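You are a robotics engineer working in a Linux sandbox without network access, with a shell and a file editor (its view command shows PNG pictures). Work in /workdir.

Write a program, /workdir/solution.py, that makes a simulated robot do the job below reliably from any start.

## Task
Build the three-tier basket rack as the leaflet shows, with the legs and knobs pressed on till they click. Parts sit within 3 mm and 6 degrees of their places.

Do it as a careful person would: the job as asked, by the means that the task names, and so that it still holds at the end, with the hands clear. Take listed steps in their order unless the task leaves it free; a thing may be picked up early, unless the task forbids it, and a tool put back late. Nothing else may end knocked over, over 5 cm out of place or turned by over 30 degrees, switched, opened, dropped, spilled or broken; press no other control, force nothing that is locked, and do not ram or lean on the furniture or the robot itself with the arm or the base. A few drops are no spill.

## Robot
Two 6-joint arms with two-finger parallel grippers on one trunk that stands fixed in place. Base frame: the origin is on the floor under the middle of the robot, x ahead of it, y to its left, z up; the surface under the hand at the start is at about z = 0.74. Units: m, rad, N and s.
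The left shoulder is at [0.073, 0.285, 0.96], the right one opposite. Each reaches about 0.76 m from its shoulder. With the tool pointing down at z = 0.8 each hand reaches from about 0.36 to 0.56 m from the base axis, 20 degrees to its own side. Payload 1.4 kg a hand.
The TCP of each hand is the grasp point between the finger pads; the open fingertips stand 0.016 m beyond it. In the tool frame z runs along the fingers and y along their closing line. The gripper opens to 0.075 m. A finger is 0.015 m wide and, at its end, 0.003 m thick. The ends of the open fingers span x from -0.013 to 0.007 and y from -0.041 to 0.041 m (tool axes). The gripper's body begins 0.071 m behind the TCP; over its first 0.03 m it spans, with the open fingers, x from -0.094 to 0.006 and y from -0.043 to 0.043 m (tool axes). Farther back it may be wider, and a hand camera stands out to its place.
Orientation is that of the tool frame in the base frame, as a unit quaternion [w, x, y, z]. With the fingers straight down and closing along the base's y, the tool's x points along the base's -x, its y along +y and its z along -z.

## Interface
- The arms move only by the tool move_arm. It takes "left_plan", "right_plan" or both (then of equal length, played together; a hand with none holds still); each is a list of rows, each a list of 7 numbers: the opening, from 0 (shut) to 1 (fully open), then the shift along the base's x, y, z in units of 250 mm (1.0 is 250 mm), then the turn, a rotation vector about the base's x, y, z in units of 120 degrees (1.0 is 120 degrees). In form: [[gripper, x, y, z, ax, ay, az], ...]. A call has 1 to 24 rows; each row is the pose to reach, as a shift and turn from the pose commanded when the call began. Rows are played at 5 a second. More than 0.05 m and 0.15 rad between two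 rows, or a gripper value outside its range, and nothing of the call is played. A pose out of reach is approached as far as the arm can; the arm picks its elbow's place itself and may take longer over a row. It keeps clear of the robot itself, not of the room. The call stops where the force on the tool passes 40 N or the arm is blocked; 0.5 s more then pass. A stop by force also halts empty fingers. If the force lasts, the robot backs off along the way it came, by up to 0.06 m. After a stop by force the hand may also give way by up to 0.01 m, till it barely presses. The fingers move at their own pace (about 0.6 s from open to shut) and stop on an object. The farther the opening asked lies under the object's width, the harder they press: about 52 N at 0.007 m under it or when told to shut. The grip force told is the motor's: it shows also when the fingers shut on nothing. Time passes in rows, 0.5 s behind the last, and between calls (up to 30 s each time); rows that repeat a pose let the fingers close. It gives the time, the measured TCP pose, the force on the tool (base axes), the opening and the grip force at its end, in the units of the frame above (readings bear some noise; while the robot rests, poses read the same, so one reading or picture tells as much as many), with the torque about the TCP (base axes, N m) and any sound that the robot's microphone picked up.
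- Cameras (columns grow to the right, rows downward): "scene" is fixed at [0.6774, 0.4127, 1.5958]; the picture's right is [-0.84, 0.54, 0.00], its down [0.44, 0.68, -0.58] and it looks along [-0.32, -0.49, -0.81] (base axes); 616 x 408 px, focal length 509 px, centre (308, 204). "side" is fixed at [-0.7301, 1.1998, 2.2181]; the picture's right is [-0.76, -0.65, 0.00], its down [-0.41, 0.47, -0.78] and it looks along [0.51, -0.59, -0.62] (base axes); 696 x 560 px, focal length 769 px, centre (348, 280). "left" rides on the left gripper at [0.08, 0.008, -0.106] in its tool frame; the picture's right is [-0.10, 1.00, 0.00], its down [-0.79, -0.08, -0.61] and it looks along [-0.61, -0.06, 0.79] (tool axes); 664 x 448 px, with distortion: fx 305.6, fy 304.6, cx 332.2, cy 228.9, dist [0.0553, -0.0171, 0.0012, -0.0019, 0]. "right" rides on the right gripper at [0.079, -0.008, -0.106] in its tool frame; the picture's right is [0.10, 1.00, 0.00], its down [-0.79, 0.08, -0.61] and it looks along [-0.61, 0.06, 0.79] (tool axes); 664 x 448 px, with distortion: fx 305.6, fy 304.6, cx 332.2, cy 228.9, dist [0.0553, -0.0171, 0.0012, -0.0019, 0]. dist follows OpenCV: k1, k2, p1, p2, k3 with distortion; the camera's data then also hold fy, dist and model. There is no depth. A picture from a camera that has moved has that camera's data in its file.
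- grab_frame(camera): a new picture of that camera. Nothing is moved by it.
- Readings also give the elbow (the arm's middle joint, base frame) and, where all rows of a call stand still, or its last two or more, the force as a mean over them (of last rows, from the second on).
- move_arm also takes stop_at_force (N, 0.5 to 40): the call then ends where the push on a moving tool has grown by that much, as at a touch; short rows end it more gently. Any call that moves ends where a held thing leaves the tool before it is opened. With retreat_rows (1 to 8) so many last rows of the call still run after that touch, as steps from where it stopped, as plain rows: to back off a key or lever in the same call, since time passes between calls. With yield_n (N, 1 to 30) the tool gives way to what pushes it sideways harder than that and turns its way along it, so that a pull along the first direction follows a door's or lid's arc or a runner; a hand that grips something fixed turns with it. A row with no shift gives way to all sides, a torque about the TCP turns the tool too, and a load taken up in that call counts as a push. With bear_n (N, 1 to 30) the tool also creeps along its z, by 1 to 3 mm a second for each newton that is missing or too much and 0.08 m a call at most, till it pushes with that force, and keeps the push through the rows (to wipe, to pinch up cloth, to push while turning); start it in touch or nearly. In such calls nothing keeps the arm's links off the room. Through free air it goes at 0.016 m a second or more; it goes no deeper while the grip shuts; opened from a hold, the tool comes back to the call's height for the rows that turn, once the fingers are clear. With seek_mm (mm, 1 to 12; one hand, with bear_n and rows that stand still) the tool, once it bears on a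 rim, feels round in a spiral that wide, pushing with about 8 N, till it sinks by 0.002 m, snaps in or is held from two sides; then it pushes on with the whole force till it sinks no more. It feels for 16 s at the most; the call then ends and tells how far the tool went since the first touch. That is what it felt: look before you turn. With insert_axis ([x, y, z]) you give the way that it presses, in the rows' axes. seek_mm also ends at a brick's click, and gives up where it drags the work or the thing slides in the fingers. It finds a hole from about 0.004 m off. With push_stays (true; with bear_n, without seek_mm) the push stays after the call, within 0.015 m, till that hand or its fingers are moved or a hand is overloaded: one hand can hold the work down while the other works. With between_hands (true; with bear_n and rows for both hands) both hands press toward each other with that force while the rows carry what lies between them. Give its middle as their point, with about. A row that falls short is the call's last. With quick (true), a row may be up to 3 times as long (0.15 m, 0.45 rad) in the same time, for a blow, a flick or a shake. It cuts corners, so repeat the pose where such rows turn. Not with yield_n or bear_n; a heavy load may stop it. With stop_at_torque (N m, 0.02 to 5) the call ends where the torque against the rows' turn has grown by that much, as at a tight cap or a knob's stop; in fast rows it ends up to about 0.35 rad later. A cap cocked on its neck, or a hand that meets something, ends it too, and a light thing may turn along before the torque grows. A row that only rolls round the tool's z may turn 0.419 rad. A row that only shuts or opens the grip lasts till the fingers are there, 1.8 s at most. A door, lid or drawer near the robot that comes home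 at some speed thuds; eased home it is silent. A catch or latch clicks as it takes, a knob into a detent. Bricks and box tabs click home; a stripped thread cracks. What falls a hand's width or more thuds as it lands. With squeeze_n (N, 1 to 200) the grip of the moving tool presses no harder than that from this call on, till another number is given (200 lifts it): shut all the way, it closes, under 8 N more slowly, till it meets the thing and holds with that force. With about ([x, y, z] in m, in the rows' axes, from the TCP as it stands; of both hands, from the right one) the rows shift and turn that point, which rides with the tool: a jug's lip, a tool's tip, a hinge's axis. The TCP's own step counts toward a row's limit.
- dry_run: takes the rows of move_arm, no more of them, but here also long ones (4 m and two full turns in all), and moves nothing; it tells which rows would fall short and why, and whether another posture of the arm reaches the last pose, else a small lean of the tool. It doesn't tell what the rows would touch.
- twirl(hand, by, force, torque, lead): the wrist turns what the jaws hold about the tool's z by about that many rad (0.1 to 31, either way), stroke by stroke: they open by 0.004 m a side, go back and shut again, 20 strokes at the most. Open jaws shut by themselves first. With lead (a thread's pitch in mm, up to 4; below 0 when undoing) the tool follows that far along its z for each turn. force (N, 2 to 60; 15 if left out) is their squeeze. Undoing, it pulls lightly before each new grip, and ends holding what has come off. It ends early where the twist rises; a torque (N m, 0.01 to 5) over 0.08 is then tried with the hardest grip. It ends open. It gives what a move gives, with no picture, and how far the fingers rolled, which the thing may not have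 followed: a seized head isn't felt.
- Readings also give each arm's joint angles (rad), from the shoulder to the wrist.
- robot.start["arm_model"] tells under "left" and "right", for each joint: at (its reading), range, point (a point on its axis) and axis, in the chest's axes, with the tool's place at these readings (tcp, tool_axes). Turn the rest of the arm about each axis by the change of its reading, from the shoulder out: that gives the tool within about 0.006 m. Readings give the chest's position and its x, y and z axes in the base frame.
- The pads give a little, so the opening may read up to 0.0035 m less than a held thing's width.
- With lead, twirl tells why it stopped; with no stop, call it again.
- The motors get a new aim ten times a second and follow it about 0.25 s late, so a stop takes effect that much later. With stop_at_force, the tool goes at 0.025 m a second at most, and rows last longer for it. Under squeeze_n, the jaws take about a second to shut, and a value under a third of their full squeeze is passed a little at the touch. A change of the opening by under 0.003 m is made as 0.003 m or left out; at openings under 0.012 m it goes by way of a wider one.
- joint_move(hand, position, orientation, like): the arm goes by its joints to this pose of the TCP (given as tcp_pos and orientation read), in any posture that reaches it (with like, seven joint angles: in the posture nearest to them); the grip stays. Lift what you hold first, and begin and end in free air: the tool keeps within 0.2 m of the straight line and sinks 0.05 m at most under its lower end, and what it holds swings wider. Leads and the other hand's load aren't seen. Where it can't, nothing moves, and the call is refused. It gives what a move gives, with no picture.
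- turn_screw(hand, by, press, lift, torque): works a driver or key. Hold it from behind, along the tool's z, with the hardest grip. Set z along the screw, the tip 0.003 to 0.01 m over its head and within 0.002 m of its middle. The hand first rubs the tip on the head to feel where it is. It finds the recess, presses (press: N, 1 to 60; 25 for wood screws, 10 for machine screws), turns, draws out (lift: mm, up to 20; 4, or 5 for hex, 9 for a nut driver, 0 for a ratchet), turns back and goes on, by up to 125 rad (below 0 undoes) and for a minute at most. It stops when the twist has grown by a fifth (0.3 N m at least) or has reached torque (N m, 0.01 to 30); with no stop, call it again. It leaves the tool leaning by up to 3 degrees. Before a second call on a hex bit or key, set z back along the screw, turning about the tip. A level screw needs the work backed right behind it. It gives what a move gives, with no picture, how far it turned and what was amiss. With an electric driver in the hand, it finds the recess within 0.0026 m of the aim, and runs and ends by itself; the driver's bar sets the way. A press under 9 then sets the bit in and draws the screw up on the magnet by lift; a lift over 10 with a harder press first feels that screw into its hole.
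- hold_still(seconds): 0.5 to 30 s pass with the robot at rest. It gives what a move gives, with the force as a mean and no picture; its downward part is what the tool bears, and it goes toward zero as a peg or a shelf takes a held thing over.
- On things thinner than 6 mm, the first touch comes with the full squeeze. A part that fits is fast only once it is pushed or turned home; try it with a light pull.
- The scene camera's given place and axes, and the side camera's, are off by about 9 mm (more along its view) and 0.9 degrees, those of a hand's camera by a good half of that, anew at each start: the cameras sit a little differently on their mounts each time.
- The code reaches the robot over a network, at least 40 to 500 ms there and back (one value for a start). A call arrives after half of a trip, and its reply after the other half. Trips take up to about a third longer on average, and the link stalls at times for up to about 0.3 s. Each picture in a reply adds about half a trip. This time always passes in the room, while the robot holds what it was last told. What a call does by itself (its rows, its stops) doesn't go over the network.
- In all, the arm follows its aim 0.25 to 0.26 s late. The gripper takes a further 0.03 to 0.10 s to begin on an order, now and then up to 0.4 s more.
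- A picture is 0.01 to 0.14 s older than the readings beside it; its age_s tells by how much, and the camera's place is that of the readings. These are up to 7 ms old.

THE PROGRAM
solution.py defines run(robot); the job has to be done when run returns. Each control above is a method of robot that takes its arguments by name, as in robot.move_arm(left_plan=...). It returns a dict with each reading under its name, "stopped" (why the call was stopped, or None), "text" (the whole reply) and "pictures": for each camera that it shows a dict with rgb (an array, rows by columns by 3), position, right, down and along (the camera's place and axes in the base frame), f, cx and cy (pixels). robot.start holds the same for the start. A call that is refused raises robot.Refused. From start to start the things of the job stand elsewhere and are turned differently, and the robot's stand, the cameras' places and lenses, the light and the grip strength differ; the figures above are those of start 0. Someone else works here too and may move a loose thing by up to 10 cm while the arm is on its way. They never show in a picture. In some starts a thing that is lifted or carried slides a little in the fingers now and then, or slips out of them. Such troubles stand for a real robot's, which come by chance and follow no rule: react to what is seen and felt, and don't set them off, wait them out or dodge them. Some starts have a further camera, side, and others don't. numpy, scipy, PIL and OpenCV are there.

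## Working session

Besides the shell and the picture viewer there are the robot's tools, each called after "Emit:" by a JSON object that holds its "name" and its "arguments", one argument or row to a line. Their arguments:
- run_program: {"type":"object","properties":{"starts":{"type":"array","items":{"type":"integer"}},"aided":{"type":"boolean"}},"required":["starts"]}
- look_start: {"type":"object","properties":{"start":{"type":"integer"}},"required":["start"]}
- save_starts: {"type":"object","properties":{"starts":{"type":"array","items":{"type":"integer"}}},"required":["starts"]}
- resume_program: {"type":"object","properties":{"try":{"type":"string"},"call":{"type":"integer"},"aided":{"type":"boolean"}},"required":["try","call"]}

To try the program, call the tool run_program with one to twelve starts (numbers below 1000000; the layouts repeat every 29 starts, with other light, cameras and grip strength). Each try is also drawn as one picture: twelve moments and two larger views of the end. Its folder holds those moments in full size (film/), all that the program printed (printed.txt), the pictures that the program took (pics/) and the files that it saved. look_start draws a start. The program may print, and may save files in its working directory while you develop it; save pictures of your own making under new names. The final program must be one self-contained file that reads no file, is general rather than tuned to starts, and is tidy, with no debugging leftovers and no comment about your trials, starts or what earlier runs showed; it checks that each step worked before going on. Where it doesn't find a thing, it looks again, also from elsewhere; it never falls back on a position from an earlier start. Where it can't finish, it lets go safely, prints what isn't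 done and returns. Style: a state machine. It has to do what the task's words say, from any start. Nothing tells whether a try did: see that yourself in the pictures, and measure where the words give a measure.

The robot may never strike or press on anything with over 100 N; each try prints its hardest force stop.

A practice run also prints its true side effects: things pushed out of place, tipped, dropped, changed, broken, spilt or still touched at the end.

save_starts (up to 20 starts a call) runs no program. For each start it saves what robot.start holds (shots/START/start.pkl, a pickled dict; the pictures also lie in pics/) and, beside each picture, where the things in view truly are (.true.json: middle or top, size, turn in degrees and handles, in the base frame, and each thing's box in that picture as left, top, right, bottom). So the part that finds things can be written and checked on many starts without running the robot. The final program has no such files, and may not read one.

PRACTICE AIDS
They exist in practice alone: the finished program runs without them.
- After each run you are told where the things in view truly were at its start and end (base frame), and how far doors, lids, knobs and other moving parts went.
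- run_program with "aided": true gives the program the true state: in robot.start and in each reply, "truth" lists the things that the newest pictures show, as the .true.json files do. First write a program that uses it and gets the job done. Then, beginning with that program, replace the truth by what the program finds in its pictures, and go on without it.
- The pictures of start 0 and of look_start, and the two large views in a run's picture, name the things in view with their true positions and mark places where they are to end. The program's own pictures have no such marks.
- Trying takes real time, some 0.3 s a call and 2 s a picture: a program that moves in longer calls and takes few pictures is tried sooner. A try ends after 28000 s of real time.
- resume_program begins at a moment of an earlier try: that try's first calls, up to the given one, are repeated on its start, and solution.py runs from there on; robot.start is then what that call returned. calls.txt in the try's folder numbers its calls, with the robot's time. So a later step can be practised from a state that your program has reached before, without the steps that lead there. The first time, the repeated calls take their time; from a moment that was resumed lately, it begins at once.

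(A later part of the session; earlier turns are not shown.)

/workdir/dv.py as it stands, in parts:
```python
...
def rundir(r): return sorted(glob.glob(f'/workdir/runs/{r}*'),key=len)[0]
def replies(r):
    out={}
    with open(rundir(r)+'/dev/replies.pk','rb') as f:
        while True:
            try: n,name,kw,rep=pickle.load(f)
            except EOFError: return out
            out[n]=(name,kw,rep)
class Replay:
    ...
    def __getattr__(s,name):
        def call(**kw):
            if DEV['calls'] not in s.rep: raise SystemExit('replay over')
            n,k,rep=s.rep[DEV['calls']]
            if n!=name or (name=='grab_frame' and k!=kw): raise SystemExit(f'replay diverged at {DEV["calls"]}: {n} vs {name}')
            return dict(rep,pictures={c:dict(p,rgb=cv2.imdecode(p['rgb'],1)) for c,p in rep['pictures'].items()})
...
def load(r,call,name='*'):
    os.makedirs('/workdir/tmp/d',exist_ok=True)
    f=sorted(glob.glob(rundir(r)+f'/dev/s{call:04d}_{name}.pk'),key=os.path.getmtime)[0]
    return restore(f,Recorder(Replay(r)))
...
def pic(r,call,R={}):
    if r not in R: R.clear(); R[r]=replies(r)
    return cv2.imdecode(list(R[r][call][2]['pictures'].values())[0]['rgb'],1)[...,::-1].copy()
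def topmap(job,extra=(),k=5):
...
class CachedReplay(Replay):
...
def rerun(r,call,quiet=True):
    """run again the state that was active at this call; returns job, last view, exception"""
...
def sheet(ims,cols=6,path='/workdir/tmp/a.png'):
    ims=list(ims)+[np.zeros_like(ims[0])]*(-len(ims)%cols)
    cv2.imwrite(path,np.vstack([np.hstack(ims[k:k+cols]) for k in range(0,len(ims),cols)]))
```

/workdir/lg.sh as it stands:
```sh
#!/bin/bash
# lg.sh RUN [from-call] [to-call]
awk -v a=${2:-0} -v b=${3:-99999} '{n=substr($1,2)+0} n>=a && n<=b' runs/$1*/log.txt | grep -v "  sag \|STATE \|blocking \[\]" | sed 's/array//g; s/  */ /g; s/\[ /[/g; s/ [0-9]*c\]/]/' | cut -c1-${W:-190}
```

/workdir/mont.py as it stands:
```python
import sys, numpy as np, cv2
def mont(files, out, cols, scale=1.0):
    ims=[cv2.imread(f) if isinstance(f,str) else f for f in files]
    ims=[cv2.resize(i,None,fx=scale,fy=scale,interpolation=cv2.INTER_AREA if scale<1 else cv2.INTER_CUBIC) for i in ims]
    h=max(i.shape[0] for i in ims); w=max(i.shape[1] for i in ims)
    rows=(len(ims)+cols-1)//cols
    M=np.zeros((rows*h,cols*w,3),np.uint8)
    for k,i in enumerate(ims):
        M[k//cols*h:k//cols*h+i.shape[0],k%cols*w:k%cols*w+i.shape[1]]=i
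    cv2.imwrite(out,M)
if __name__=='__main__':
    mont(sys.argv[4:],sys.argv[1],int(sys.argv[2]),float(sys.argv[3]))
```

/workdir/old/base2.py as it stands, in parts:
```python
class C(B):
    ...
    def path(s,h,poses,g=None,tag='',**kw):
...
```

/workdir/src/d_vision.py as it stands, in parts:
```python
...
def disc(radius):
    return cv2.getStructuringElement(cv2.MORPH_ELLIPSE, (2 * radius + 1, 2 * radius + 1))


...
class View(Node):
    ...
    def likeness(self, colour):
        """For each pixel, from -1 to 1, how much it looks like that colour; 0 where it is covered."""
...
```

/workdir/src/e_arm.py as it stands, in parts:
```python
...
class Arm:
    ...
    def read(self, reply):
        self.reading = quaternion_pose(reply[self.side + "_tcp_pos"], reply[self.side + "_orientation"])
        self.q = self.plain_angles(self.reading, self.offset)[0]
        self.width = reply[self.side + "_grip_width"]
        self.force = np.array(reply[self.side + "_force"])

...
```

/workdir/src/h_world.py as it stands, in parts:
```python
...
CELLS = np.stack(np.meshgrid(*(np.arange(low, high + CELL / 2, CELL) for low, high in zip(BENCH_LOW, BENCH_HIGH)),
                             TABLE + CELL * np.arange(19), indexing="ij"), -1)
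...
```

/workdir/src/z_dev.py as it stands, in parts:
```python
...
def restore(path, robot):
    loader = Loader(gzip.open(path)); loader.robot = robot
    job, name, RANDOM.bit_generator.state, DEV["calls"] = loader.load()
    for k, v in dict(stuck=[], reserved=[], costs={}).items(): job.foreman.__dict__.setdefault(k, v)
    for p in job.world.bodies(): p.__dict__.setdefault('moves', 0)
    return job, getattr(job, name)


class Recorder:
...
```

Emit:
{"name": "run_program", "arguments": {
  "starts": [23,52,11,110,139,127],
  "aided": true
}}

```text
start 23: the program ran to its end; ended at 616 s after 268 calls; force stops 0; side effects: none; picture: runs/025_start23/film.png
truly, at the start (base frame, m): rack basket middle [0.559, -0.059, 0.767], turned 178.0 degrees; basket divider middle [0.414, -0.41, 0.771], turned -90.0 degrees; rack basket middle [0.576, 0.244, 0.767], turned 174.0 degrees; basket divider middle [0.45, -0.41, 0.771], turned -90.0 degrees; rack basket middle [0.617, -0.369, 0.767], turned 107.0 degrees; basket divider middle [0.486, -0.41, 0.771], turned -90.0 degrees; cutlery cup middle [0.413, 0.167, 0.762], turned 150.0 degrees; cutlery cup middle [0.392, -0.015, 0.762], turned 106.0 degrees; rack leg middle [0.348, 0.109, 0.75], turned 91.0 degrees; rack leg middle [0.719, 0.084, 0.75], turned 165.0 degrees; rack leg middle [0.624, 0.073, 0.75], turned -127.0 degrees; rack leg middle [0.42, 0.334, 0.75], turned 56.0 degrees; rack leg middle [0.539, 0.071, 0.75], turned 2.0 degrees; rack leg middle [0.742, -0.064, 0.75], turned -101.0 degrees; rack leg middle [0.562, -0.164, 0.75], turned -79.0 degrees; rack leg middle [0.438, 0.071, 0.75], turned -20.0 degrees
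truly, at the end (base frame, m): rack basket middle [0.559, -0.059, 0.767], turned 178.0 degrees; basket divider middle [0.414, -0.41, 0.771], turned -90.0 degrees; rack basket middle [0.576, 0.244, 0.767], turned 174.0 degrees; basket divider middle [0.45, -0.41, 0.771], turned -90.0 degrees; rack basket middle [0.617, -0.369, 0.767], turned 107.0 degrees; basket divider middle [0.486, -0.41, 0.771], turned -90.0 degrees; cutlery cup middle [0.413, 0.167, 0.762], turned 150.0 degrees; cutlery cup middle [0.392, -0.015, 0.762], turned 106.0 degrees; rack leg middle [0.348, 0.109, 0.75], turned 91.0 degrees; rack leg middle [0.696, 0.11, 0.75], turned -84.0 degrees; rack leg middle [0.553, 0.081, 0.75], turned 166.0 degrees; rack leg middle [0.42, 0.334, 0.75], turned 56.0 degrees; rack leg middle [0.389, 0.248, 0.75], turned -18.0 degrees; rack leg middle [0.742, -0.064, 0.75], turned -101.0 degrees; rack leg middle [0.562, -0.164, 0.75], turned -79.0 degrees; rack leg middle [0.438, 0.071, 0.75], turned -20.0 degrees
calls 268 sim 615.7 cpu 75 real 687

start 52: the program ran to its end; ended at 324 s after 146 calls; force stops 0; side effects: none; picture: runs/025_start52/film.png
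truly, at the start (base frame, m): rack basket middle [0.559, -0.059, 0.767], turned 178.0 degrees; basket divider middle [0.414, -0.41, 0.771], turned -90.0 degrees; rack basket middle [0.576, 0.244, 0.767], turned 174.0 degrees; basket divider middle [0.45, -0.41, 0.771], turned -90.0 degrees; rack basket middle [0.617, -0.369, 0.767], turned 107.0 degrees; basket divider middle [0.486, -0.41, 0.771], turned -90.0 degrees; cutlery cup middle [0.413, 0.167, 0.762], turned 150.0 degrees; cutlery cup middle [0.392, -0.015, 0.762], turned 106.0 degrees; rack leg middle [0.348, 0.109, 0.75], turned 91.0 degrees; rack leg middle [0.719, 0.084, 0.75], turned 165.0 degrees; rack leg middle [0.624, 0.073, 0.75], turned -127.0 degrees; rack leg middle [0.42, 0.334, 0.75], turned 56.0 degrees; rack leg middle [0.539, 0.071, 0.75], turned 2.0 degrees; rack leg middle [0.742, -0.064, 0.75], turned -101.0 degrees; rack leg middle [0.562, -0.164, 0.75], turned -79.0 degrees; rack leg middle [0.438, 0.071, 0.75], turned -20.0 degrees
truly, at the end (base frame, m): rack basket middle [0.461, 0.7, 0.777], turned -114.0 degrees; basket divider middle [0.414, -0.41, 0.771], turned -90.0 degrees; rack basket middle [0.576, 0.244, 0.767], turned 174.0 degrees; basket divider middle [0.45, -0.41, 0.771], turned -90.0 degrees; rack basket middle [0.617, -0.369, 0.767], turned 107.0 degrees; basket divider middle [0.486, -0.41, 0.771], turned -90.0 degrees; cutlery cup middle [0.413, 0.167, 0.762], turned 150.0 degrees; cutlery cup middle [0.392, -0.015, 0.762], turned 106.0 degrees; rack leg middle [0.348, 0.109, 0.75], turned 91.0 degrees; rack leg middle [0.719, 0.084, 0.75], turned 165.0 degrees; rack leg middle [0.552, 0.098, 0.75], turned -17.0 degrees; rack leg middle [0.42, 0.334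, 0.75], turned 56.0 degrees; rack leg middle [0.402, 0.259, 0.75], turned -110.0 degrees; rack leg middle [0.742, -0.064, 0.75], turned -101.0 degrees; rack leg middle [0.562, -0.164, 0.75], turned -79.0 degrees; rack leg middle [0.438, 0.071, 0.75], turned -20.0 degrees
something lies under the basket
the basket can't be made out where it was
Not done: green basket, white divider, white leg, white leg, white leg, white leg, yellow basket, white divider, white leg, white leg, white leg, white leg, red basket, white divider, black knob, black knob, black knob, black knob, blue cup, blue cup
calls 146 sim 324.1 cpu 40 real 388

start 11: the program ran to its end; ended at 264 s after 107 calls; force stops 0; side effects: none; picture: runs/025_start11/film.png
truly, at the start (base frame, m): rack basket middle [0.664, -0.159, 0.767], turned 7.0 degrees; basket divider middle [0.432, -0.435, 0.771], turned -99.0 degrees; rack basket middle [0.665, 0.178, 0.767], turned -93.0 degrees; basket divider middle [0.468, -0.441, 0.771], turned -99.0 degrees; rack basket middle [0.66, -0.409, 0.767], turned -106.0 degrees; basket divider middle [0.503, -0.447, 0.771], turned -99.0 degrees; cutlery cup middle [0.445, -0.018, 0.762], turned 91.0 degrees; cutlery cup middle [0.515, 0.102, 0.762], turned -39.0 degrees; rack leg middle [0.383, 0.072, 0.75], turned -34.0 degrees; rack leg middle [0.418, 0.163, 0.75], turned 152.0 degrees; rack leg middle [0.536, -0.028, 0.75], turned -163.0 degrees; rack leg middle [0.47, -0.145, 0.75], turned -24.0 degrees; rack leg middle [0.695, 0.016, 0.75], turned 149.0 degrees; rack leg middle [0.375, 0.226, 0.75], turned -167.0 degrees; rack leg middle [0.521, 0.184, 0.75], turned 22.0 degrees; rack leg middle [0.505, -0.214, 0.75], turned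 34.0 degrees
truly, at the end (base frame, m): rack basket middle [0.664, -0.159, 0.767], turned 7.0 degrees; basket divider middle [0.432, -0.435, 0.771], turned -99.0 degrees; rack basket middle [0.665, 0.178, 0.767], turned -93.0 degrees; basket divider middle [0.468, -0.441, 0.771], turned -99.0 degrees; rack basket middle [0.66, -0.409, 0.767], turned -106.0 degrees; basket divider middle [0.503, -0.447, 0.771], turned -99.0 degrees; cutlery cup middle [0.445, -0.018, 0.762], turned 91.0 degrees; cutlery cup middle [0.515, 0.102, 0.762], turned -39.0 degrees; rack leg middle [0.383, 0.072, 0.75], turned -34.0 degrees; rack leg middle [0.418, 0.163, 0.75], turned 152.0 degrees; rack leg middle [0.536, -0.028, 0.75], turned -163.0 degrees; rack leg middle [0.47, -0.145, 0.75], turned -24.0 degrees; rack leg middle [0.619, -0.006, 0.75], turned -126.0 degrees; rack leg middle [0.375, 0.226, 0.75], turned -167.0 degrees; rack leg middle [0.521, 0.184, 0.75], turned 22.0 degrees; rack leg middle [0.505, -0.214, 0.75], turned 34.0 degrees
calls 107 sim 263.8 cpu 37 real 300

start 110: the program ran to its end; ended at 457 s after 208 calls; force stops 0; side effects: none; picture: runs/025_start110/film.png
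truly, at the start (base frame, m): rack basket middle [0.559, -0.059, 0.767], turned 178.0 degrees; basket divider middle [0.414, -0.41, 0.771], turned -90.0 degrees; rack basket middle [0.576, 0.244, 0.767], turned 174.0 degrees; basket divider middle [0.45, -0.41, 0.771], turned -90.0 degrees; rack basket middle [0.617, -0.369, 0.767], turned 107.0 degrees; basket divider middle [0.486, -0.41, 0.771], turned -90.0 degrees; cutlery cup middle [0.413, 0.167, 0.762], turned 150.0 degrees; cutlery cup middle [0.392, -0.015, 0.762], turned 106.0 degrees; rack leg middle [0.348, 0.109, 0.75], turned 91.0 degrees; rack leg middle [0.719, 0.084, 0.75], turned 165.0 degrees; rack leg middle [0.624, 0.073, 0.75], turned -127.0 degrees; rack leg middle [0.42, 0.334, 0.75], turned 56.0 degrees; rack leg middle [0.539, 0.071, 0.75], turned 2.0 degrees; rack leg middle [0.742, -0.064, 0.75], turned -101.0 degrees; rack leg middle [0.562, -0.164, 0.75], turned -79.0 degrees; rack leg middle [0.438, 0.071, 0.75], turned -20.0 degrees
truly, at the end (base frame, m): rack basket middle [0.428, 0.612, 0.775], turned -89.0 degrees; basket divider middle [0.414, -0.41, 0.771], turned -90.0 degrees; rack basket middle [0.676, 0.233, 0.767], turned 174.0 degrees; basket divider middle [0.45, -0.41, 0.771], turned -90.0 degrees; rack basket middle [0.617, -0.369, 0.767], turned 107.0 degrees; basket divider middle [0.486, -0.41, 0.771], turned -90.0 degrees; cutlery cup middle [0.413, 0.167, 0.762], turned 150.0 degrees; cutlery cup middle [0.392, -0.015, 0.762], turned 106.0 degrees; rack leg middle [0.348, 0.109, 0.75], turned 91.0 degrees; rack leg middle [0.719, 0.084, 0.75], turned 165.0 degrees; rack leg middle [0.586, 0.07, 0.75], turned 151.0 degrees; rack leg middle [0.42, 0.334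, 0.75], turned 56.0 degrees; rack leg middle [0.539, 0.073, 0.75], turned 92.0 degrees; rack leg middle [0.742, -0.064, 0.75], turned -101.0 degrees; rack leg middle [0.562, -0.164, 0.75], turned -79.0 degrees; rack leg middle [0.438, 0.071, 0.75], turned -20.0 degrees
something lies under the basket
something lies under the basket
Not done: green basket, white divider, white leg, white leg, white leg, white leg, yellow basket, white divider, white leg, white leg, white leg, white leg, red basket, white divider, black knob, black knob, black knob, black knob, blue cup, blue cup
calls 208 sim 456.7 cpu 46 real 518

start 139: the program ran to its end; ended at 479 s after 190 calls; force stops 0; side effects: none; picture: runs/025_start139/film.png
truly, at the start (base frame, m): rack basket middle [0.559, -0.059, 0.767], turned 178.0 degrees; basket divider middle [0.414, -0.41, 0.771], turned -90.0 degrees; rack basket middle [0.576, 0.244, 0.767], turned 174.0 degrees; basket divider middle [0.45, -0.41, 0.771], turned -90.0 degrees; rack basket middle [0.617, -0.369, 0.767], turned 107.0 degrees; basket divider middle [0.486, -0.41, 0.771], turned -90.0 degrees; cutlery cup middle [0.413, 0.167, 0.762], turned 150.0 degrees; cutlery cup middle [0.392, -0.015, 0.762], turned 106.0 degrees; rack leg middle [0.348, 0.109, 0.75], turned 91.0 degrees; rack leg middle [0.719, 0.084, 0.75], turned 165.0 degrees; rack leg middle [0.624, 0.073, 0.75], turned -127.0 degrees; rack leg middle [0.42, 0.334, 0.75], turned 56.0 degrees; rack leg middle [0.539, 0.071, 0.75], turned 2.0 degrees; rack leg middle [0.742, -0.064, 0.75], turned -101.0 degrees; rack leg middle [0.562, -0.164, 0.75], turned -79.0 degrees; rack leg middle [0.438, 0.071, 0.75], turned -20.0 degrees
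truly, at the end (base frame, m): rack basket middle [0.449, 0.725, 0.776], turned -100.0 degrees; basket divider middle [0.414, -0.41, 0.771], turned -90.0 degrees; rack basket middle [0.576, 0.244, 0.767], turned 174.0 degrees; basket divider middle [0.45, -0.41, 0.771], turned -90.0 degrees; rack basket middle [0.617, -0.369, 0.767], turned 107.0 degrees; basket divider middle [0.486, -0.41, 0.771], turned -90.0 degrees; cutlery cup middle [0.413, 0.167, 0.762], turned 150.0 degrees; cutlery cup middle [0.392, -0.015, 0.762], turned 106.0 degrees; rack leg middle [0.348, 0.109, 0.75], turned 91.0 degrees; rack leg middle [0.719, 0.084, 0.75], turned 165.0 degrees; rack leg middle [0.605, 0.084, 0.75], turned 9.0 degrees; rack leg middle [0.42, 0.334, 0.75], turned 56.0 degrees; rack leg middle [0.537, 0.073, 0.75], turned 87.0 degrees; rack leg middle [0.742, -0.064, 0.75], turned -101.0 degrees; rack leg middle [0.562, -0.164, 0.75], turned -79.0 degrees; rack leg middle [0.438, 0.071, 0.75], turned -20.0 degrees
something lies under the basket
something lies under the basket
Not done: green basket, white divider, white leg, white leg, white leg, white leg, yellow basket, white divider, white leg, white leg, white leg, white leg, red basket, white divider, black knob, black knob, black knob, black knob, blue cup, blue cup
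calls 190 sim 479.2 cpu 69 real 536

start 127: the program ran to its end; ended at 270 s after 112 calls; force stops 0; side effects: none; picture: runs/025_start127/film.png
truly, at the start (base frame, m): rack basket middle [0.664, -0.159, 0.767], turned 7.0 degrees; basket divider middle [0.432, -0.435, 0.771], turned -99.0 degrees; rack basket middle [0.665, 0.178, 0.767], turned -93.0 degrees; basket divider middle [0.468, -0.441, 0.771], turned -99.0 degrees; rack basket middle [0.66, -0.409, 0.767], turned -106.0 degrees; basket divider middle [0.503, -0.447, 0.771], turned -99.0 degrees; cutlery cup middle [0.445, -0.018, 0.762], turned 91.0 degrees; cutlery cup middle [0.515, 0.102, 0.762], turned -39.0 degrees; rack leg middle [0.383, 0.072, 0.75], turned -34.0 degrees; rack leg middle [0.418, 0.163, 0.75], turned 152.0 degrees; rack leg middle [0.536, -0.028, 0.75], turned -163.0 degrees; rack leg middle [0.47, -0.145, 0.75], turned -24.0 degrees; rack leg middle [0.695, 0.016, 0.75], turned 149.0 degrees; rack leg middle [0.375, 0.226, 0.75], turned -167.0 degrees; rack leg middle [0.521, 0.184, 0.75], turned 22.0 degrees; rack leg middle [0.505, -0.214, 0.75], turned 34.0 degrees
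truly, at the end (base frame, m): rack basket middle [0.665, -0.161, 0.767], turned 7.0 degrees; basket divider middle [0.432, -0.435, 0.771], turned -99.0 degrees; rack basket middle [0.665, 0.178, 0.767], turned -93.0 degrees; basket divider middle [0.468, -0.441, 0.771], turned -99.0 degrees; rack basket middle [0.66, -0.409, 0.767], turned -106.0 degrees; basket divider middle [0.503, -0.447, 0.771], turned -99.0 degrees; cutlery cup middle [0.445, -0.018, 0.762], turned 91.0 degrees; cutlery cup middle [0.515, 0.102, 0.762], turned -39.0 degrees; rack leg middle [0.383, 0.072, 0.75], turned -34.0 degrees; rack leg middle [0.418, 0.163, 0.75], turned 152.0 degrees; rack leg middle [0.536, -0.028, 0.75], turned -163.0 degrees; rack leg middle [0.47, -0.145, 0.75], turned -24.0 degrees; rack leg middle [0.593, -0.064, 0.75], turned -117.0 degrees; rack leg middle [0.375, 0.226, 0.75], turned -167.0 degrees; rack leg middle [0.521, 0.184, 0.75], turned 22.0 degrees; rack leg middle [0.505, -0.214, 0.75], turned 34.0 degrees
calls 112 sim 269.5 cpu 30 real 299
```

```bash
cd /workdir && for s in 23 52 110 139 11 127; do echo == $s; W=170 ./lg.sh 025_start$s | grep "PLAN\|PRINT\|TRUE\|laid\|LEFT\|site\|TEXT"; done | cut -c1-175
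```

```text
== 23
[50 134s] site [0.46 -0.09] 90.0
[50 134s] PLAN RAKE leg [633. 64.] l c4.5 at[651. 57. 758.] tilt32 roll65 pull16 beyond26
[51 134s] TRUE [(719, 84, 165), (624, 73, -127), (742, -64, -101)]
[60 155s] TRUE [(719, 84, 165), (607, 86, 140), (742, -64, -101)]
[60 155s] PLAN RAKE leg [616. 75.] r c5.4 at[578. 74. 758.] tilt32 roll-93 pull60 beyond32
[61 155s] TRUE [(719, 84, 165), (607, 86, 140), (742, -64, -101)]
[72 181s] TRUE [(719, 84, 165), (638, 75, -16), (742, -64, -101)]
[78 199s] PLAN RAKE leg [644. 65.] l c4.2 at[658. 60. 757.] tilt29 roll85 pull35 beyond21
[79 199s] TRUE [(719, 84, 165), (638, 75, -16), (742, -64, -101)]
[88 219s] TRUE [(719, 84, 165), (626, 81, 163), (742, -64, -101)]
[91 228s] PLAN RAKE leg [635. 70.] r c4.7 at[645. 76. 757.] tilt41 roll-96 pull35 beyond21
[92 228s] TRUE [(719, 84, 165), (626, 81, 163), (742, -64, -101)]
[103 253s] TRUE [(719, 84, 165), (603, 65, 169), (742, -64, -101)]
[110 269s] PLAN RAKE leg [611. 56.] l c4.5 at[623. 51. 758.] tilt20 roll95 pull16 beyond17
[111 269s] TRUE [(719, 84, 165), (603, 65, 169), (742, -64, -101)]
[119 286s] TRUE [(719, 84, 165), (602, 67, 169), (742, -64, -101)]
[121 291s] PLAN RAKE leg [611. 56.] l c4.3 at[630. 47. 758.] tilt26 roll95 pull16 beyond26
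[122 291s] TRUE [(719, 84, 165), (602, 67, 169), (742, -64, -101)]
[130 309s] TRUE [(719, 84, 165), (742, -64, -101)]
[133 316s] PLAN white leg l c0.8 at[537. 61. 759.] tilt18 -> spot l c1.0 at[404. 252. 759.] tilt18 grasp [-10. 0. 24.] [0.95 0. 0.31]
[143 338s] laid [-1.38 -0.97 -1.3 -0.07 0.02 -0.04]
[152 356s] PLAN RAKE leg [603. 57.] l c3.2 at[623. 49. 758.] tilt23 roll95 pull60 beyond26
[153 356s] TRUE [(719, 84, 165), (742, -64, -101)]
[161 374s] TRUE [(719, 84, 165), (742, -64, -101)]
[171 399s] PLAN RAKE leg [727. 73.] l c5.8 at[708. 106. 757.] tilt44 roll68 pull60 beyond32
[172 399s] TRUE [(719, 84, 165), (742, -64, -101)]
[180 415s] TRUE [(718, 45, -81), (742, -64, -101)]
[190 443s] PLAN RAKE leg [728. 32.] l c8.0 at[704. 8. 756.] tilt50 roll-100 pull16 beyond32
[191 443s] TRUE [(718, 45, -81), (742, -64, -101)]
[200 459s] TRUE [(717, 51, -83), (742, -64, -101)]
[208 476s] PLAN RAKE leg [730. 40.] l c8.7 at[704. 28. 765.] tilt53 roll32 pull16 beyond22
[209 476s] TRUE [(717, 51, -83), (742, -64, -101)]
[217 494s] TRUE [(719, 36, -81), (742, -64, -101)]
[228 528s] PLAN RAKE leg [731. 22.] l c7.6 at[706. -2. 756.] tilt50 roll-100 pull35 beyond32
[229 528s] TRUE [(719, 36, -81), (742, -64, -101)]
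[237 542s] TRUE [(718, 44, -82), (742, -64, -101)]
[246 567s] PLAN RAKE leg [719. 79.] l c4.2 at[730. 76. 755.] tilt50 roll86 pull60 beyond21
[247 567s] TRUE [(710, 88, 98), (742, -64, -101)]
[257 589s] TRUE [(696, 110, -84), (742, -64, -101)]
[268 616s] LEFT [(([750., -72.]), np.float64(8.326934045321305)), (([705., 98.]), np.float64(6.852413630632936))]
== 52
[54 129s] site [0.46 -0.09] 90.0
[54 129s] PLAN RAKE leg [632. 63.] l c4.6 at[645. 57. 758.] tilt32 roll-67 pull16 beyond21
[55 129s] TRUE [(719, 84, 165), (624, 73, -127), (742, -64, -101)]
[64 149s] TRUE [(719, 84, 165), (618, 76, 144), (742, -64, -101)]
[67 157s] PLAN RAKE leg [613. 74.] r c6.3 at[586. 60. 765.] tilt41 roll-65 pull60 beyond21
[68 157s] TRUE [(719, 84, 165), (606, 84, 144), (742, -64, -101)]
[78 181s] TRUE [(719, 84, 165), (652, 66, -13), (742, -64, -101)]
[82 193s] PLAN RAKE leg [661. 56.] l c3.5 at[678. 49. 758.] tilt35 roll96 pull60 beyond26
[83 193s] TRUE [(719, 84, 165), (652, 66, -13), (742, -64, -101)]
[91 210s] TRUE [(719, 84, 165), (623, 75, 165), (742, -64, -101)]
[91 210s] PLAN RAKE leg [630. 65.] l c4.5 at[645. 59. 758.] tilt26 roll95 pull16 beyond21
[92 210s] TRUE [(719, 84, 165), (623, 75, 165), (742, -64, -101)]
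[100 226s] TRUE [(719, 84, 165), (742, -64, -101)]
[102 232s] PLAN white leg l c0.8 at[523. 51. 759.] tilt18 -> spot l c0.8 at[395. 259. 759.] tilt18 grasp [-10. 0. 13.] [0.95 0. 0.31]
[111 252s] laid [-1.85 0. -2.03 -0.06 -0.16 -0.01]
[114 255s] PLAN RAKE leg [604. 73.] l c3.2 at[624. 64. 758.] tilt20 roll95 pull60 beyond26
[115 255s] TRUE [(719, 84, 165), (742, -64, -101)]
[123 273s] TRUE [(719, 84, 165), (742, -64, -101)]
[126 282s] PLAN green basket l c0.7 at[533. -4. 771.] tilt27 -> spot l c0.7 at[539. 497. 771.] tilt27 grasp [-36. 63. 31.] [0.45 0. -0.89]
[137 306s] laid [0.01 -34.69 22.52 -7.78 -1.88 -3.38]
[137 306s] PRINT something lies under the basket
[142 318s] laid [-12.45 20.56 6.18 2.76 1.29 2.81]
[145 320s] PRINT the basket can't be made out where it was
[146 324s] PRINT Not done: green basket, white divider, white leg, white leg, white leg, white leg, yellow basket, white divider, white leg, white leg, white leg, white l
== 110
[49 120s] site [0.46 -0.02] 80.0
[49 120s] PLAN RAKE leg [631. 65.] l c4.5 at[641. 60. 758.] tilt26 roll-97 pull16 beyond17
[50 120s] TRUE [(719, 84, 165), (624, 73, -127), (742, -64, -101)]
[59 142s] TRUE [(719, 84, 165), (615, 77, 143), (742, -64, -101)]
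[64 155s] PLAN RAKE leg [623. 66.] l c4.6 at[640. 59. 757.] tilt35 roll85 pull16 beyond26
[65 155s] TRUE [(719, 84, 165), (615, 77, 143), (742, -64, -101)]
[75 175s] TRUE [(719, 84, 165), (602, 87, 143), (742, -64, -101)]
[81 191s] PLAN RAKE leg [609. 77.] r c5.4 at[571. 75. 758.] tilt29 roll-92 pull60 beyond32
[82 191s] TRUE [(719, 84, 165), (602, 87, 143), (742, -64, -101)]
[91 211s] TRUE [(719, 84, 165), (644, 60, -31), (742, -64, -101)]
[95 224s] PLAN RAKE leg [652. 48.] l c4.2 at[668. 42. 757.] tilt41 roll66 pull35 beyond26
[96 224s] TRUE [(719, 84, 165), (644, 60, -31), (742, -64, -101)]
[104 238s] TRUE [(719, 84, 165), (635, 66, -32), (742, -64, -101)]
[106 244s] PLAN RAKE leg [643. 56.] l c4.4 at[650. 52. 759.] tilt41 roll-1 pull35 beyond17
[107 244s] TRUE [(719, 84, 165), (635, 65, -32), (742, -64, -101)]
[115 259s] TRUE [(719, 84, 165), (622, 72, -32), (742, -64, -101)]
[117 265s] PLAN RAKE leg [629. 61.] l c4.7 at[646. 54. 759.] tilt38 roll-1 pull16 beyond26
[118 265s] TRUE [(719, 84, 165), (622, 72, -32), (742, -64, -101)]
[126 280s] TRUE [(719, 84, 165), (611, 78, 147), (742, -64, -101)]
[129 287s] PLAN RAKE leg [618. 70.] r c6.0 at[583. 62. 764.] tilt38 roll-83 pull60 beyond28
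[130 287s] TRUE [(719, 84, 165), (611, 78, 147), (742, -64, -101)]
[140 309s] TRUE [(719, 84, 165), (610, 76, 148), (742, -64, -101)]
[144 319s] PLAN RAKE leg [614. 69.] r c5.1 at[631. 80. 755.] tilt47 roll-86 pull16 beyond30
[145 319s] TRUE [(719, 84, 165), (610, 76, 148), (742, -64, -101)]
[155 339s] TRUE [(719, 84, 165), (605, 71, 149), (742, -64, -101)]
[159 350s] PLAN RAKE leg [610. 64.] r c4.8 at[634. 80. 757.] tilt44 roll-95 pull16 beyond38
[160 350s] TRUE [(719, 84, 165), (605, 71, 149), (742, -64, -101)]
[170 371s] TRUE [(719, 84, 165), (603, 69, 150), (742, -64, -101)]
[174 381s] PLAN RAKE leg [607. 62.] r c5.0 at[629. 77. 755.] tilt50 roll-86 pull16 beyond37
[175 381s] TRUE [(719, 84, 165), (603, 69, 150), (742, -64, -101)]
[185 404s] TRUE [(719, 84, 165), (742, -64, -101)]
[188 413s] PLAN green basket l c0.6 at[471. -62. 771.] tilt27 -> spot l c0.6 at[597. 397. 771.] tilt27 grasp [93. -4. 31.] [0. 0.45 -0.89]
[199 438s] laid [-2.2 3.57 7.37 0.92 0.55 -0.61]
[200 440s] PRINT something lies under the basket
[204 449s] laid [4.59 3.84 7.7 1.03 -0.98 -0.13]
[205 451s] PRINT something lies under the basket
[208 457s] PRINT Not done: green basket, white divider, white leg, white leg, white leg, white leg, yellow basket, white divider, white leg, white leg, white leg, white l
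== 139
[57 147s] site [0.46 -0.09] 90.0
[57 147s] PLAN RAKE leg [619. 68.] r c6.1 at[592. 56. 766.] tilt35 roll-94 pull60 beyond22
[58 147s] TRUE [(719, 84, 165), (624, 73, -127), (742, -64, -101)]
[68 172s] TRUE [(719, 84, 165), (633, 68, -34), (742, -64, -101)]
[79 202s] PLAN RAKE leg [639. 58.] l c4.0 at[656. 50. 757.] tilt32 roll-86 pull35 beyond26
[80 202s] TRUE [(719, 84, 165), (633, 68, -34), (742, -64, -101)]
[88 221s] TRUE [(719, 84, 165), (617, 78, 146), (742, -64, -101)]
[99 255s] PLAN RAKE leg [622. 69.] l c4.8 at[634. 64. 757.] tilt38 roll96 pull16 beyond21
[100 255s] TRUE [(719, 84, 165), (617, 78, 146), (742, -64, -101)]
[109 275s] TRUE [(719, 84, 165), (612, 80, 145), (742, -64, -101)]
[120 308s] PLAN RAKE leg [620. 70.] l c4.6 at[624. 68. 758.] tilt23 roll-96 pull16 beyond10
[121 308s] TRUE [(719, 84, 165), (612, 80, 145), (742, -64, -101)]
[129 324s] TRUE [(719, 84, 165), (610, 82, 145), (742, -64, -101)]
[134 342s] PLAN RAKE leg [616. 72.] r c5.0 at[638. 87. 756.] tilt47 roll-96 pull16 beyond36
[135 342s] TRUE [(719, 84, 165), (610, 82, 145), (742, -64, -101)]
[144 364s] TRUE [(719, 84, 165), (644, 77, -169), (742, -64, -101)]
[152 386s] PLAN RAKE leg [651. 69.] l c3.4 at[669. 62. 758.] tilt32 roll96 pull60 beyond27
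[153 386s] TRUE [(719, 84, 165), (644, 77, -169), (742, -64, -101)]
[161 407s] TRUE [(719, 84, 165), (605, 84, 9), (742, -64, -101)]
[169 429s] PLAN green basket l c0.6 at[469. -60. 771.] tilt27 -> spot l c0.7 at[607. 405. 771.] tilt27 grasp [93. -4. 31.] [0. 0.45 -0.89]
[180 457s] laid [-3.24 0.1 16.91 0.52 0.42 0.2 ]
[181 459s] PRINT something lies under the basket
[181 459s] PLAN green basket l c0.0 at[604. 403. 789.] tilt27 -> spot l c0.3 at[441. 621. 771.] tilt27 grasp [93. -6. 31.] [-0. 0.45 -0.89]
[186 470s] laid [2.87 4.88 14.07 0.8 -0.96 0.17]
[187 473s] PRINT something lies under the basket
[190 479s] PRINT Not done: green basket, white divider, white leg, white leg, white leg, white leg, yellow basket, white divider, white leg, white leg, white leg, white l
== 11
[51 137s] site [0.43 0.01] 90.0
[51 137s] PLAN RAKE leg [705. 22.] r c5.2 at[715. 27. 761.] tilt59 roll-86 pull35 beyond22
[52 137s] TRUE [(695, 16, 149)]
[60 154s] TRUE [(694, 16, 59)]
[63 163s] PLAN RAKE leg [706. 21.] r c5.7 at[715. 26. 761.] tilt62 roll-87 pull16 beyond22
[64 163s] TRUE [(694, 16, 59)]
[73 184s] TRUE [(680, 4, -121)]
[81 207s] PLAN RAKE leg [691. 11.] r c4.1 at[695. 13. 756.] tilt47 roll-96 pull60 beyond14
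[82 207s] TRUE [(680, 4, -121)]
[91 225s] TRUE [(638, -29, -122)]
[95 237s] PLAN RAKE leg [650. -23.] l c4.1 at[681. -40. 756.] tilt47 roll96 pull60 beyond45
[96 237s] TRUE [(638, -29, -122)]
[104 254s] TRUE [(619, -6, -126)]
[107 264s] LEFT []
[49 120s] site [0.46 -0.02] 80.0
[49 120s] PLAN RAKE leg [631. 65.] l c4.5 at[641. 60. 758.] tilt26 roll-97 pull16 beyond17
[50 120s] TRUE [(719, 84, 165), (624, 73, -127), (742, -64, -101)]
[59 142s] TRUE [(719, 84, 165), (615, 77, 143), (742, -64, -101)]
[64 155s] PLAN RAKE leg [623. 66.] l c4.6 at[640. 59. 757.] tilt35 roll85 pull16 beyond26
[65 155s] TRUE [(719, 84, 165), (615, 77, 143), (742, -64, -101)]
[75 175s] TRUE [(719, 84, 165), (602, 87, 143), (742, -64, -101)]
[81 191s] PLAN RAKE leg [609. 77.] r c5.4 at[571. 75. 758.] tilt29 roll-92 pull60 beyond32
[82 191s] TRUE [(719, 84, 165), (602, 87, 143), (742, -64, -101)]
[91 211s] TRUE [(719, 84, 165), (644, 60, -31), (742, -64, -101)]
[95 224s] PLAN RAKE leg [652. 48.] l c4.2 at[668. 42. 757.] tilt41 roll66 pull35 beyond26
[96 224s] TRUE [(719, 84, 165), (644, 60, -31), (742, -64, -101)]
[104 238s] TRUE [(719, 84, 165), (635, 66, -32), (742, -64, -101)]
[106 244s] PLAN RAKE leg [643. 56.] l c4.4 at[650. 52. 759.] tilt41 roll-1 pull35 beyond17
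[107 244s] TRUE [(719, 84, 165), (635, 65, -32), (742, -64, -101)]
[115 259s] TRUE [(719, 84, 165), (622, 72, -32), (742, -64, -101)]
[117 265s] PLAN RAKE leg [629. 61.] l c4.7 at[646. 54. 759.] tilt38 roll-1 pull16 beyond26
[118 265s] TRUE [(719, 84, 165), (622, 72, -32), (742, -64, -101)]
[126 280s] TRUE [(719, 84, 165), (611, 78, 147), (742, -64, -101)]
[129 287s] PLAN RAKE leg [618. 70.] r c6.0 at[583. 62. 764.] tilt38 roll-83 pull60 beyond28
[130 287s] TRUE [(719, 84, 165), (611, 78, 147), (742, -64, -101)]
[140 309s] TRUE [(719, 84, 165), (610, 76, 148), (742, -64, -101)]
[144 319s] PLAN RAKE leg [614. 69.] r c5.1 at[631. 80. 755.] tilt47 roll-86 pull16 beyond30
[145 319s] TRUE [(719, 84, 165), (610, 76, 148), (742, -64, -101)]
[155 339s] TRUE [(719, 84, 165), (605, 71, 149), (742, -64, -101)]
[159 350s] PLAN RAKE leg [610. 64.] r c4.8 at[634. 80. 757.] tilt44 roll-95 pull16 beyond38
[160 350s] TRUE [(719, 84, 165), (605, 71, 149), (742, -64, -101)]
[170 371s] TRUE [(719, 84, 165), (603, 69, 150), (742, -64, -101)]
[174 381s] PLAN RAKE leg [607. 62.] r c5.0 at[629. 77. 755.] tilt50 roll-86 pull16 beyond37
[175 381s] TRUE [(719, 84, 165), (603, 69, 150), (742, -64, -101)]
[185 404s] TRUE [(719, 84, 165), (742, -64, -101)]
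[188 413s] PLAN green basket l c0.6 at[471. -62. 771.] tilt27 -> spot l c0.6 at[597. 397. 771.] tilt27 grasp [93. -4. 31.] [0. 0.45 -0.89]
[199 438s] laid [-2.2 3.57 7.37 0.92 0.55 -0.61]
[200 440s] PRINT something lies under the basket
[204 449s] laid [4.59 3.84 7.7 1.03 -0.98 -0.13]
[205 451s] PRINT something lies under the basket
[208 457s] PRINT Not done: green basket, white divider, white leg, white leg, white leg, white leg, yellow basket, white divider, white leg, white leg, white leg, white l
== 127
[22 47s] site [0.43 -0. ] 90.0
[22 47s] PLAN RAKE leg [708. 24.] r c5.8 at[708. 24. 763.] tilt56 roll-95 pull16 beyond11
[23 47s] TRUE [(695, 16, 149)]
[32 78s] TRUE [(690, 12, -121)]
[36 89s] PLAN RAKE leg [700. 17.] r c4.6 at[701. 18. 764.] tilt50 roll-95 pull60 beyond11
[37 89s] TRUE [(690, 12, -121)]
[47 111s] TRUE [(684, 7, -121)]
[51 124s] PLAN RAKE leg [696. 13.] r c4.3 at[697. 13. 755.] tilt50 roll-85 pull60 beyond11
[52 124s] TRUE [(684, 7, -121)]
[62 148s] TRUE [(653, -23, 59)]
[64 153s] PLAN RAKE leg [664. -17.] r c4.3 at[680. -10. 756.] tilt44 roll-85 pull35 beyond27
[65 153s] TRUE [(652, -23, 58)]
[73 170s] TRUE [(630, -38, 61)]
[76 179s] PLAN RAKE leg [639. -33.] r c3.4 at[659. -24. 758.] tilt32 roll-94 pull60 beyond28
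[77 179s] TRUE [(630, -38, 61)]
[87 204s] TRUE []
[97 232s] PLAN RAKE leg [610. -63.] l c5.3 at[577. -76. 758.] tilt26 roll-100 pull60 beyond32
[98 232s] TRUE []
[106 250s] TRUE []
[112 270s] LEFT []
```

```bash
cd /workdir && cat > t23.py <<'EOF'
exec(open('dv.py').read())
ims=[topmap(load('025_start110',c,'decide')[0]) for c in (49,188)]+[topmap(load('025_start52',126,'decide')[0])]
sc=cv2.imread('shots/23/pics/000_side.png') if os.path.exists('shots/23/pics/000_side.png') else cv2.imread(glob.glob('shots/23/pics/*scene.png')[0])
sc=cv2.imread(glob.glob('shots/23/pics/*scene.png')[0])
ims.append(cv2.resize(sc,ims[0].shape[1::-1]))
sheet(ims,2)
EOF
python3 t23.py
```

```text
(no output)
```

View /workdir/tmp/a.png

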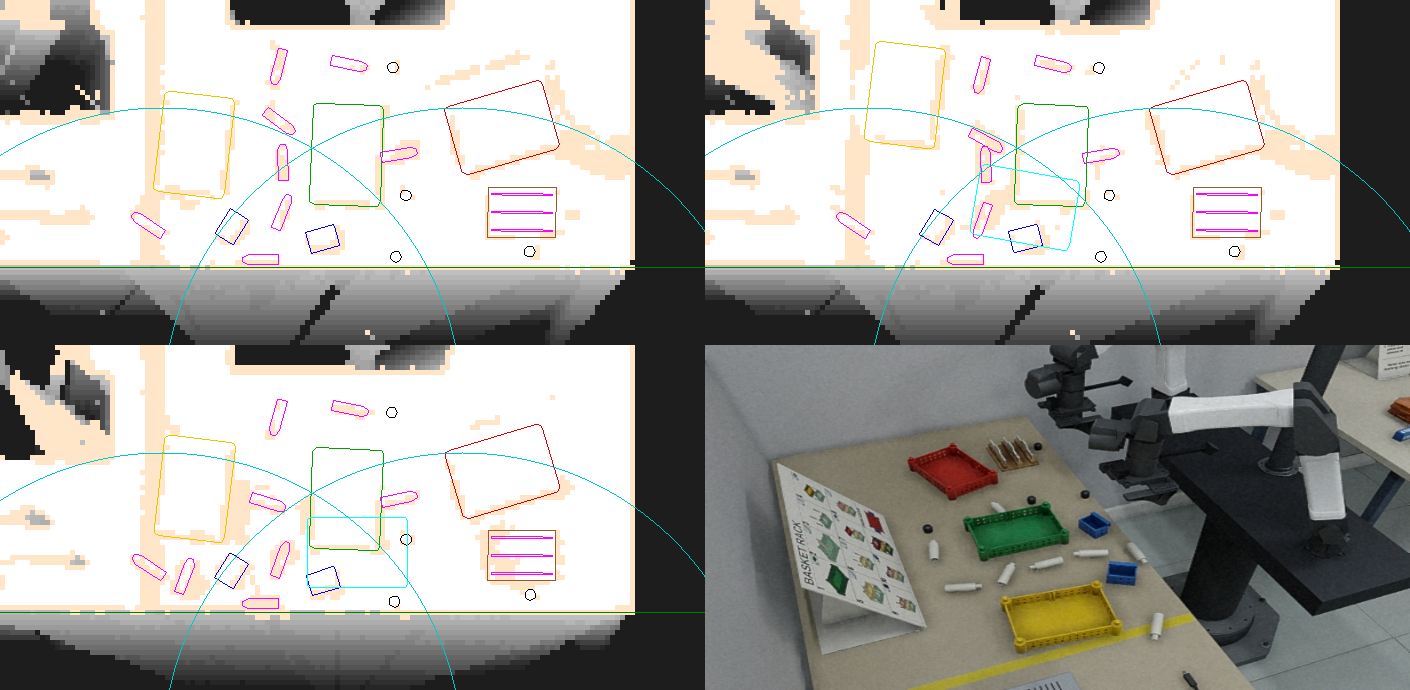

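```bash
cd /workdir && cat > t23.py <<'EOF'
exec(open('dv.py').read())
ims=[]
for r,c in (('025_start139',179),('025_start52',136),('025_start110',198)):
    R=replies(r); k=max(j for j in R if j<=c and R[j][0]=='grab_frame'); ims.append(cv2.resize(pic(r,k),(616,408)))
ims.append(cv2.resize(cv2.imread(glob.glob('shots/0/pics/*side.png')[0] if glob.glob('shots/0/pics/*side.png') else 'start0/pics/000_side.png')[150:450,150:600],(616,408)))
sheet(ims,2)
EOF
python3 t23.py
```

```text
(no output)
```

View /workdir/tmp/a.png

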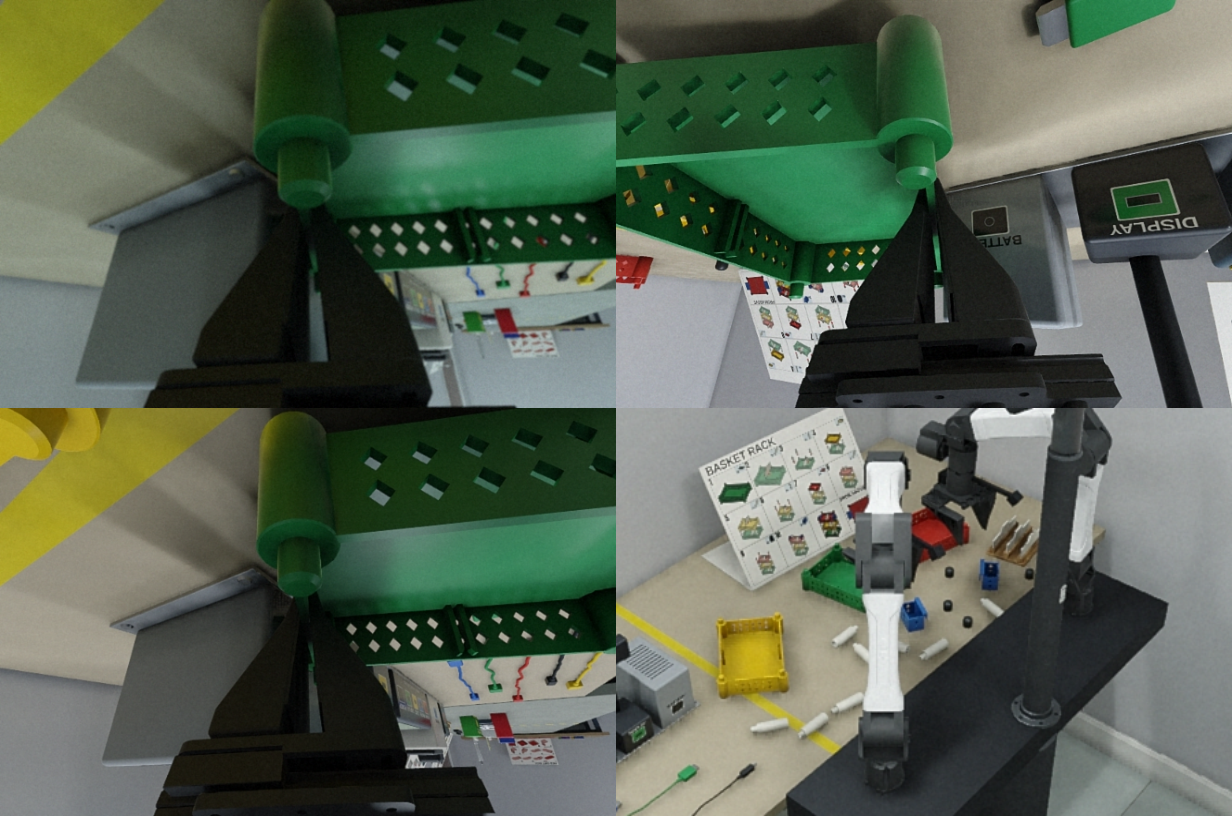

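```bash
cd /workdir && cat > t23.py <<'EOF'
exec(open('dv.py').read())
ims=[]
for r in ('025_start110','025_start52'):
    fs=sorted(glob.glob(rundir(r)+'/dev/s*_*.pk'),key=os.path.getmtime); prev=None; L=[]
    for f in fs[1:]:
        if 'start.pk' in f: continue
        job,_=restore(f,Recorder(CachedReplay(r))); W=job.world
        zone=(CELLS[...,0]>.64)&(CELLS[...,0]<.76)&(CELLS[...,1]>.41)&(CELLS[...,1]<.55)
        n=(np.logical_and.accumulate(W.unknown,2)&zone).sum(); c=int(os.path.basename(f)[1:5])
        if prev and prev[0]-n>60: L.append((prev[0]-n,prev[1],c,prev[0]))
        prev=(n,c)
    print(r,L)
    for d,a,b,_ in sorted(L)[::-1][:3]:
        job,views,err=rerun(r,a+1); v=views[-1]
        bench=(v.likeness('bench')>0).astype(np.uint8); plain=cv2.morphologyEx(bench|(v.likeness('yellow')>0),cv2.MORPH_OPEN,disc(2))
        im=v.rgb[...,::-1].astype(np.uint8).copy(); cs,_=cv2.findContours(plain,cv2.RETR_LIST,cv2.CHAIN_APPROX_NONE); cv2.drawContours(im,cs,-1,(255,0,255),1)
        ims.append(cv2.resize(im,(500,338)))
sheet(ims,3)
EOF
python3 t23.py
```

```text
025_start110 [(np.int64(1737), 78, 81, np.int64(2321))]
025_start52 []
```

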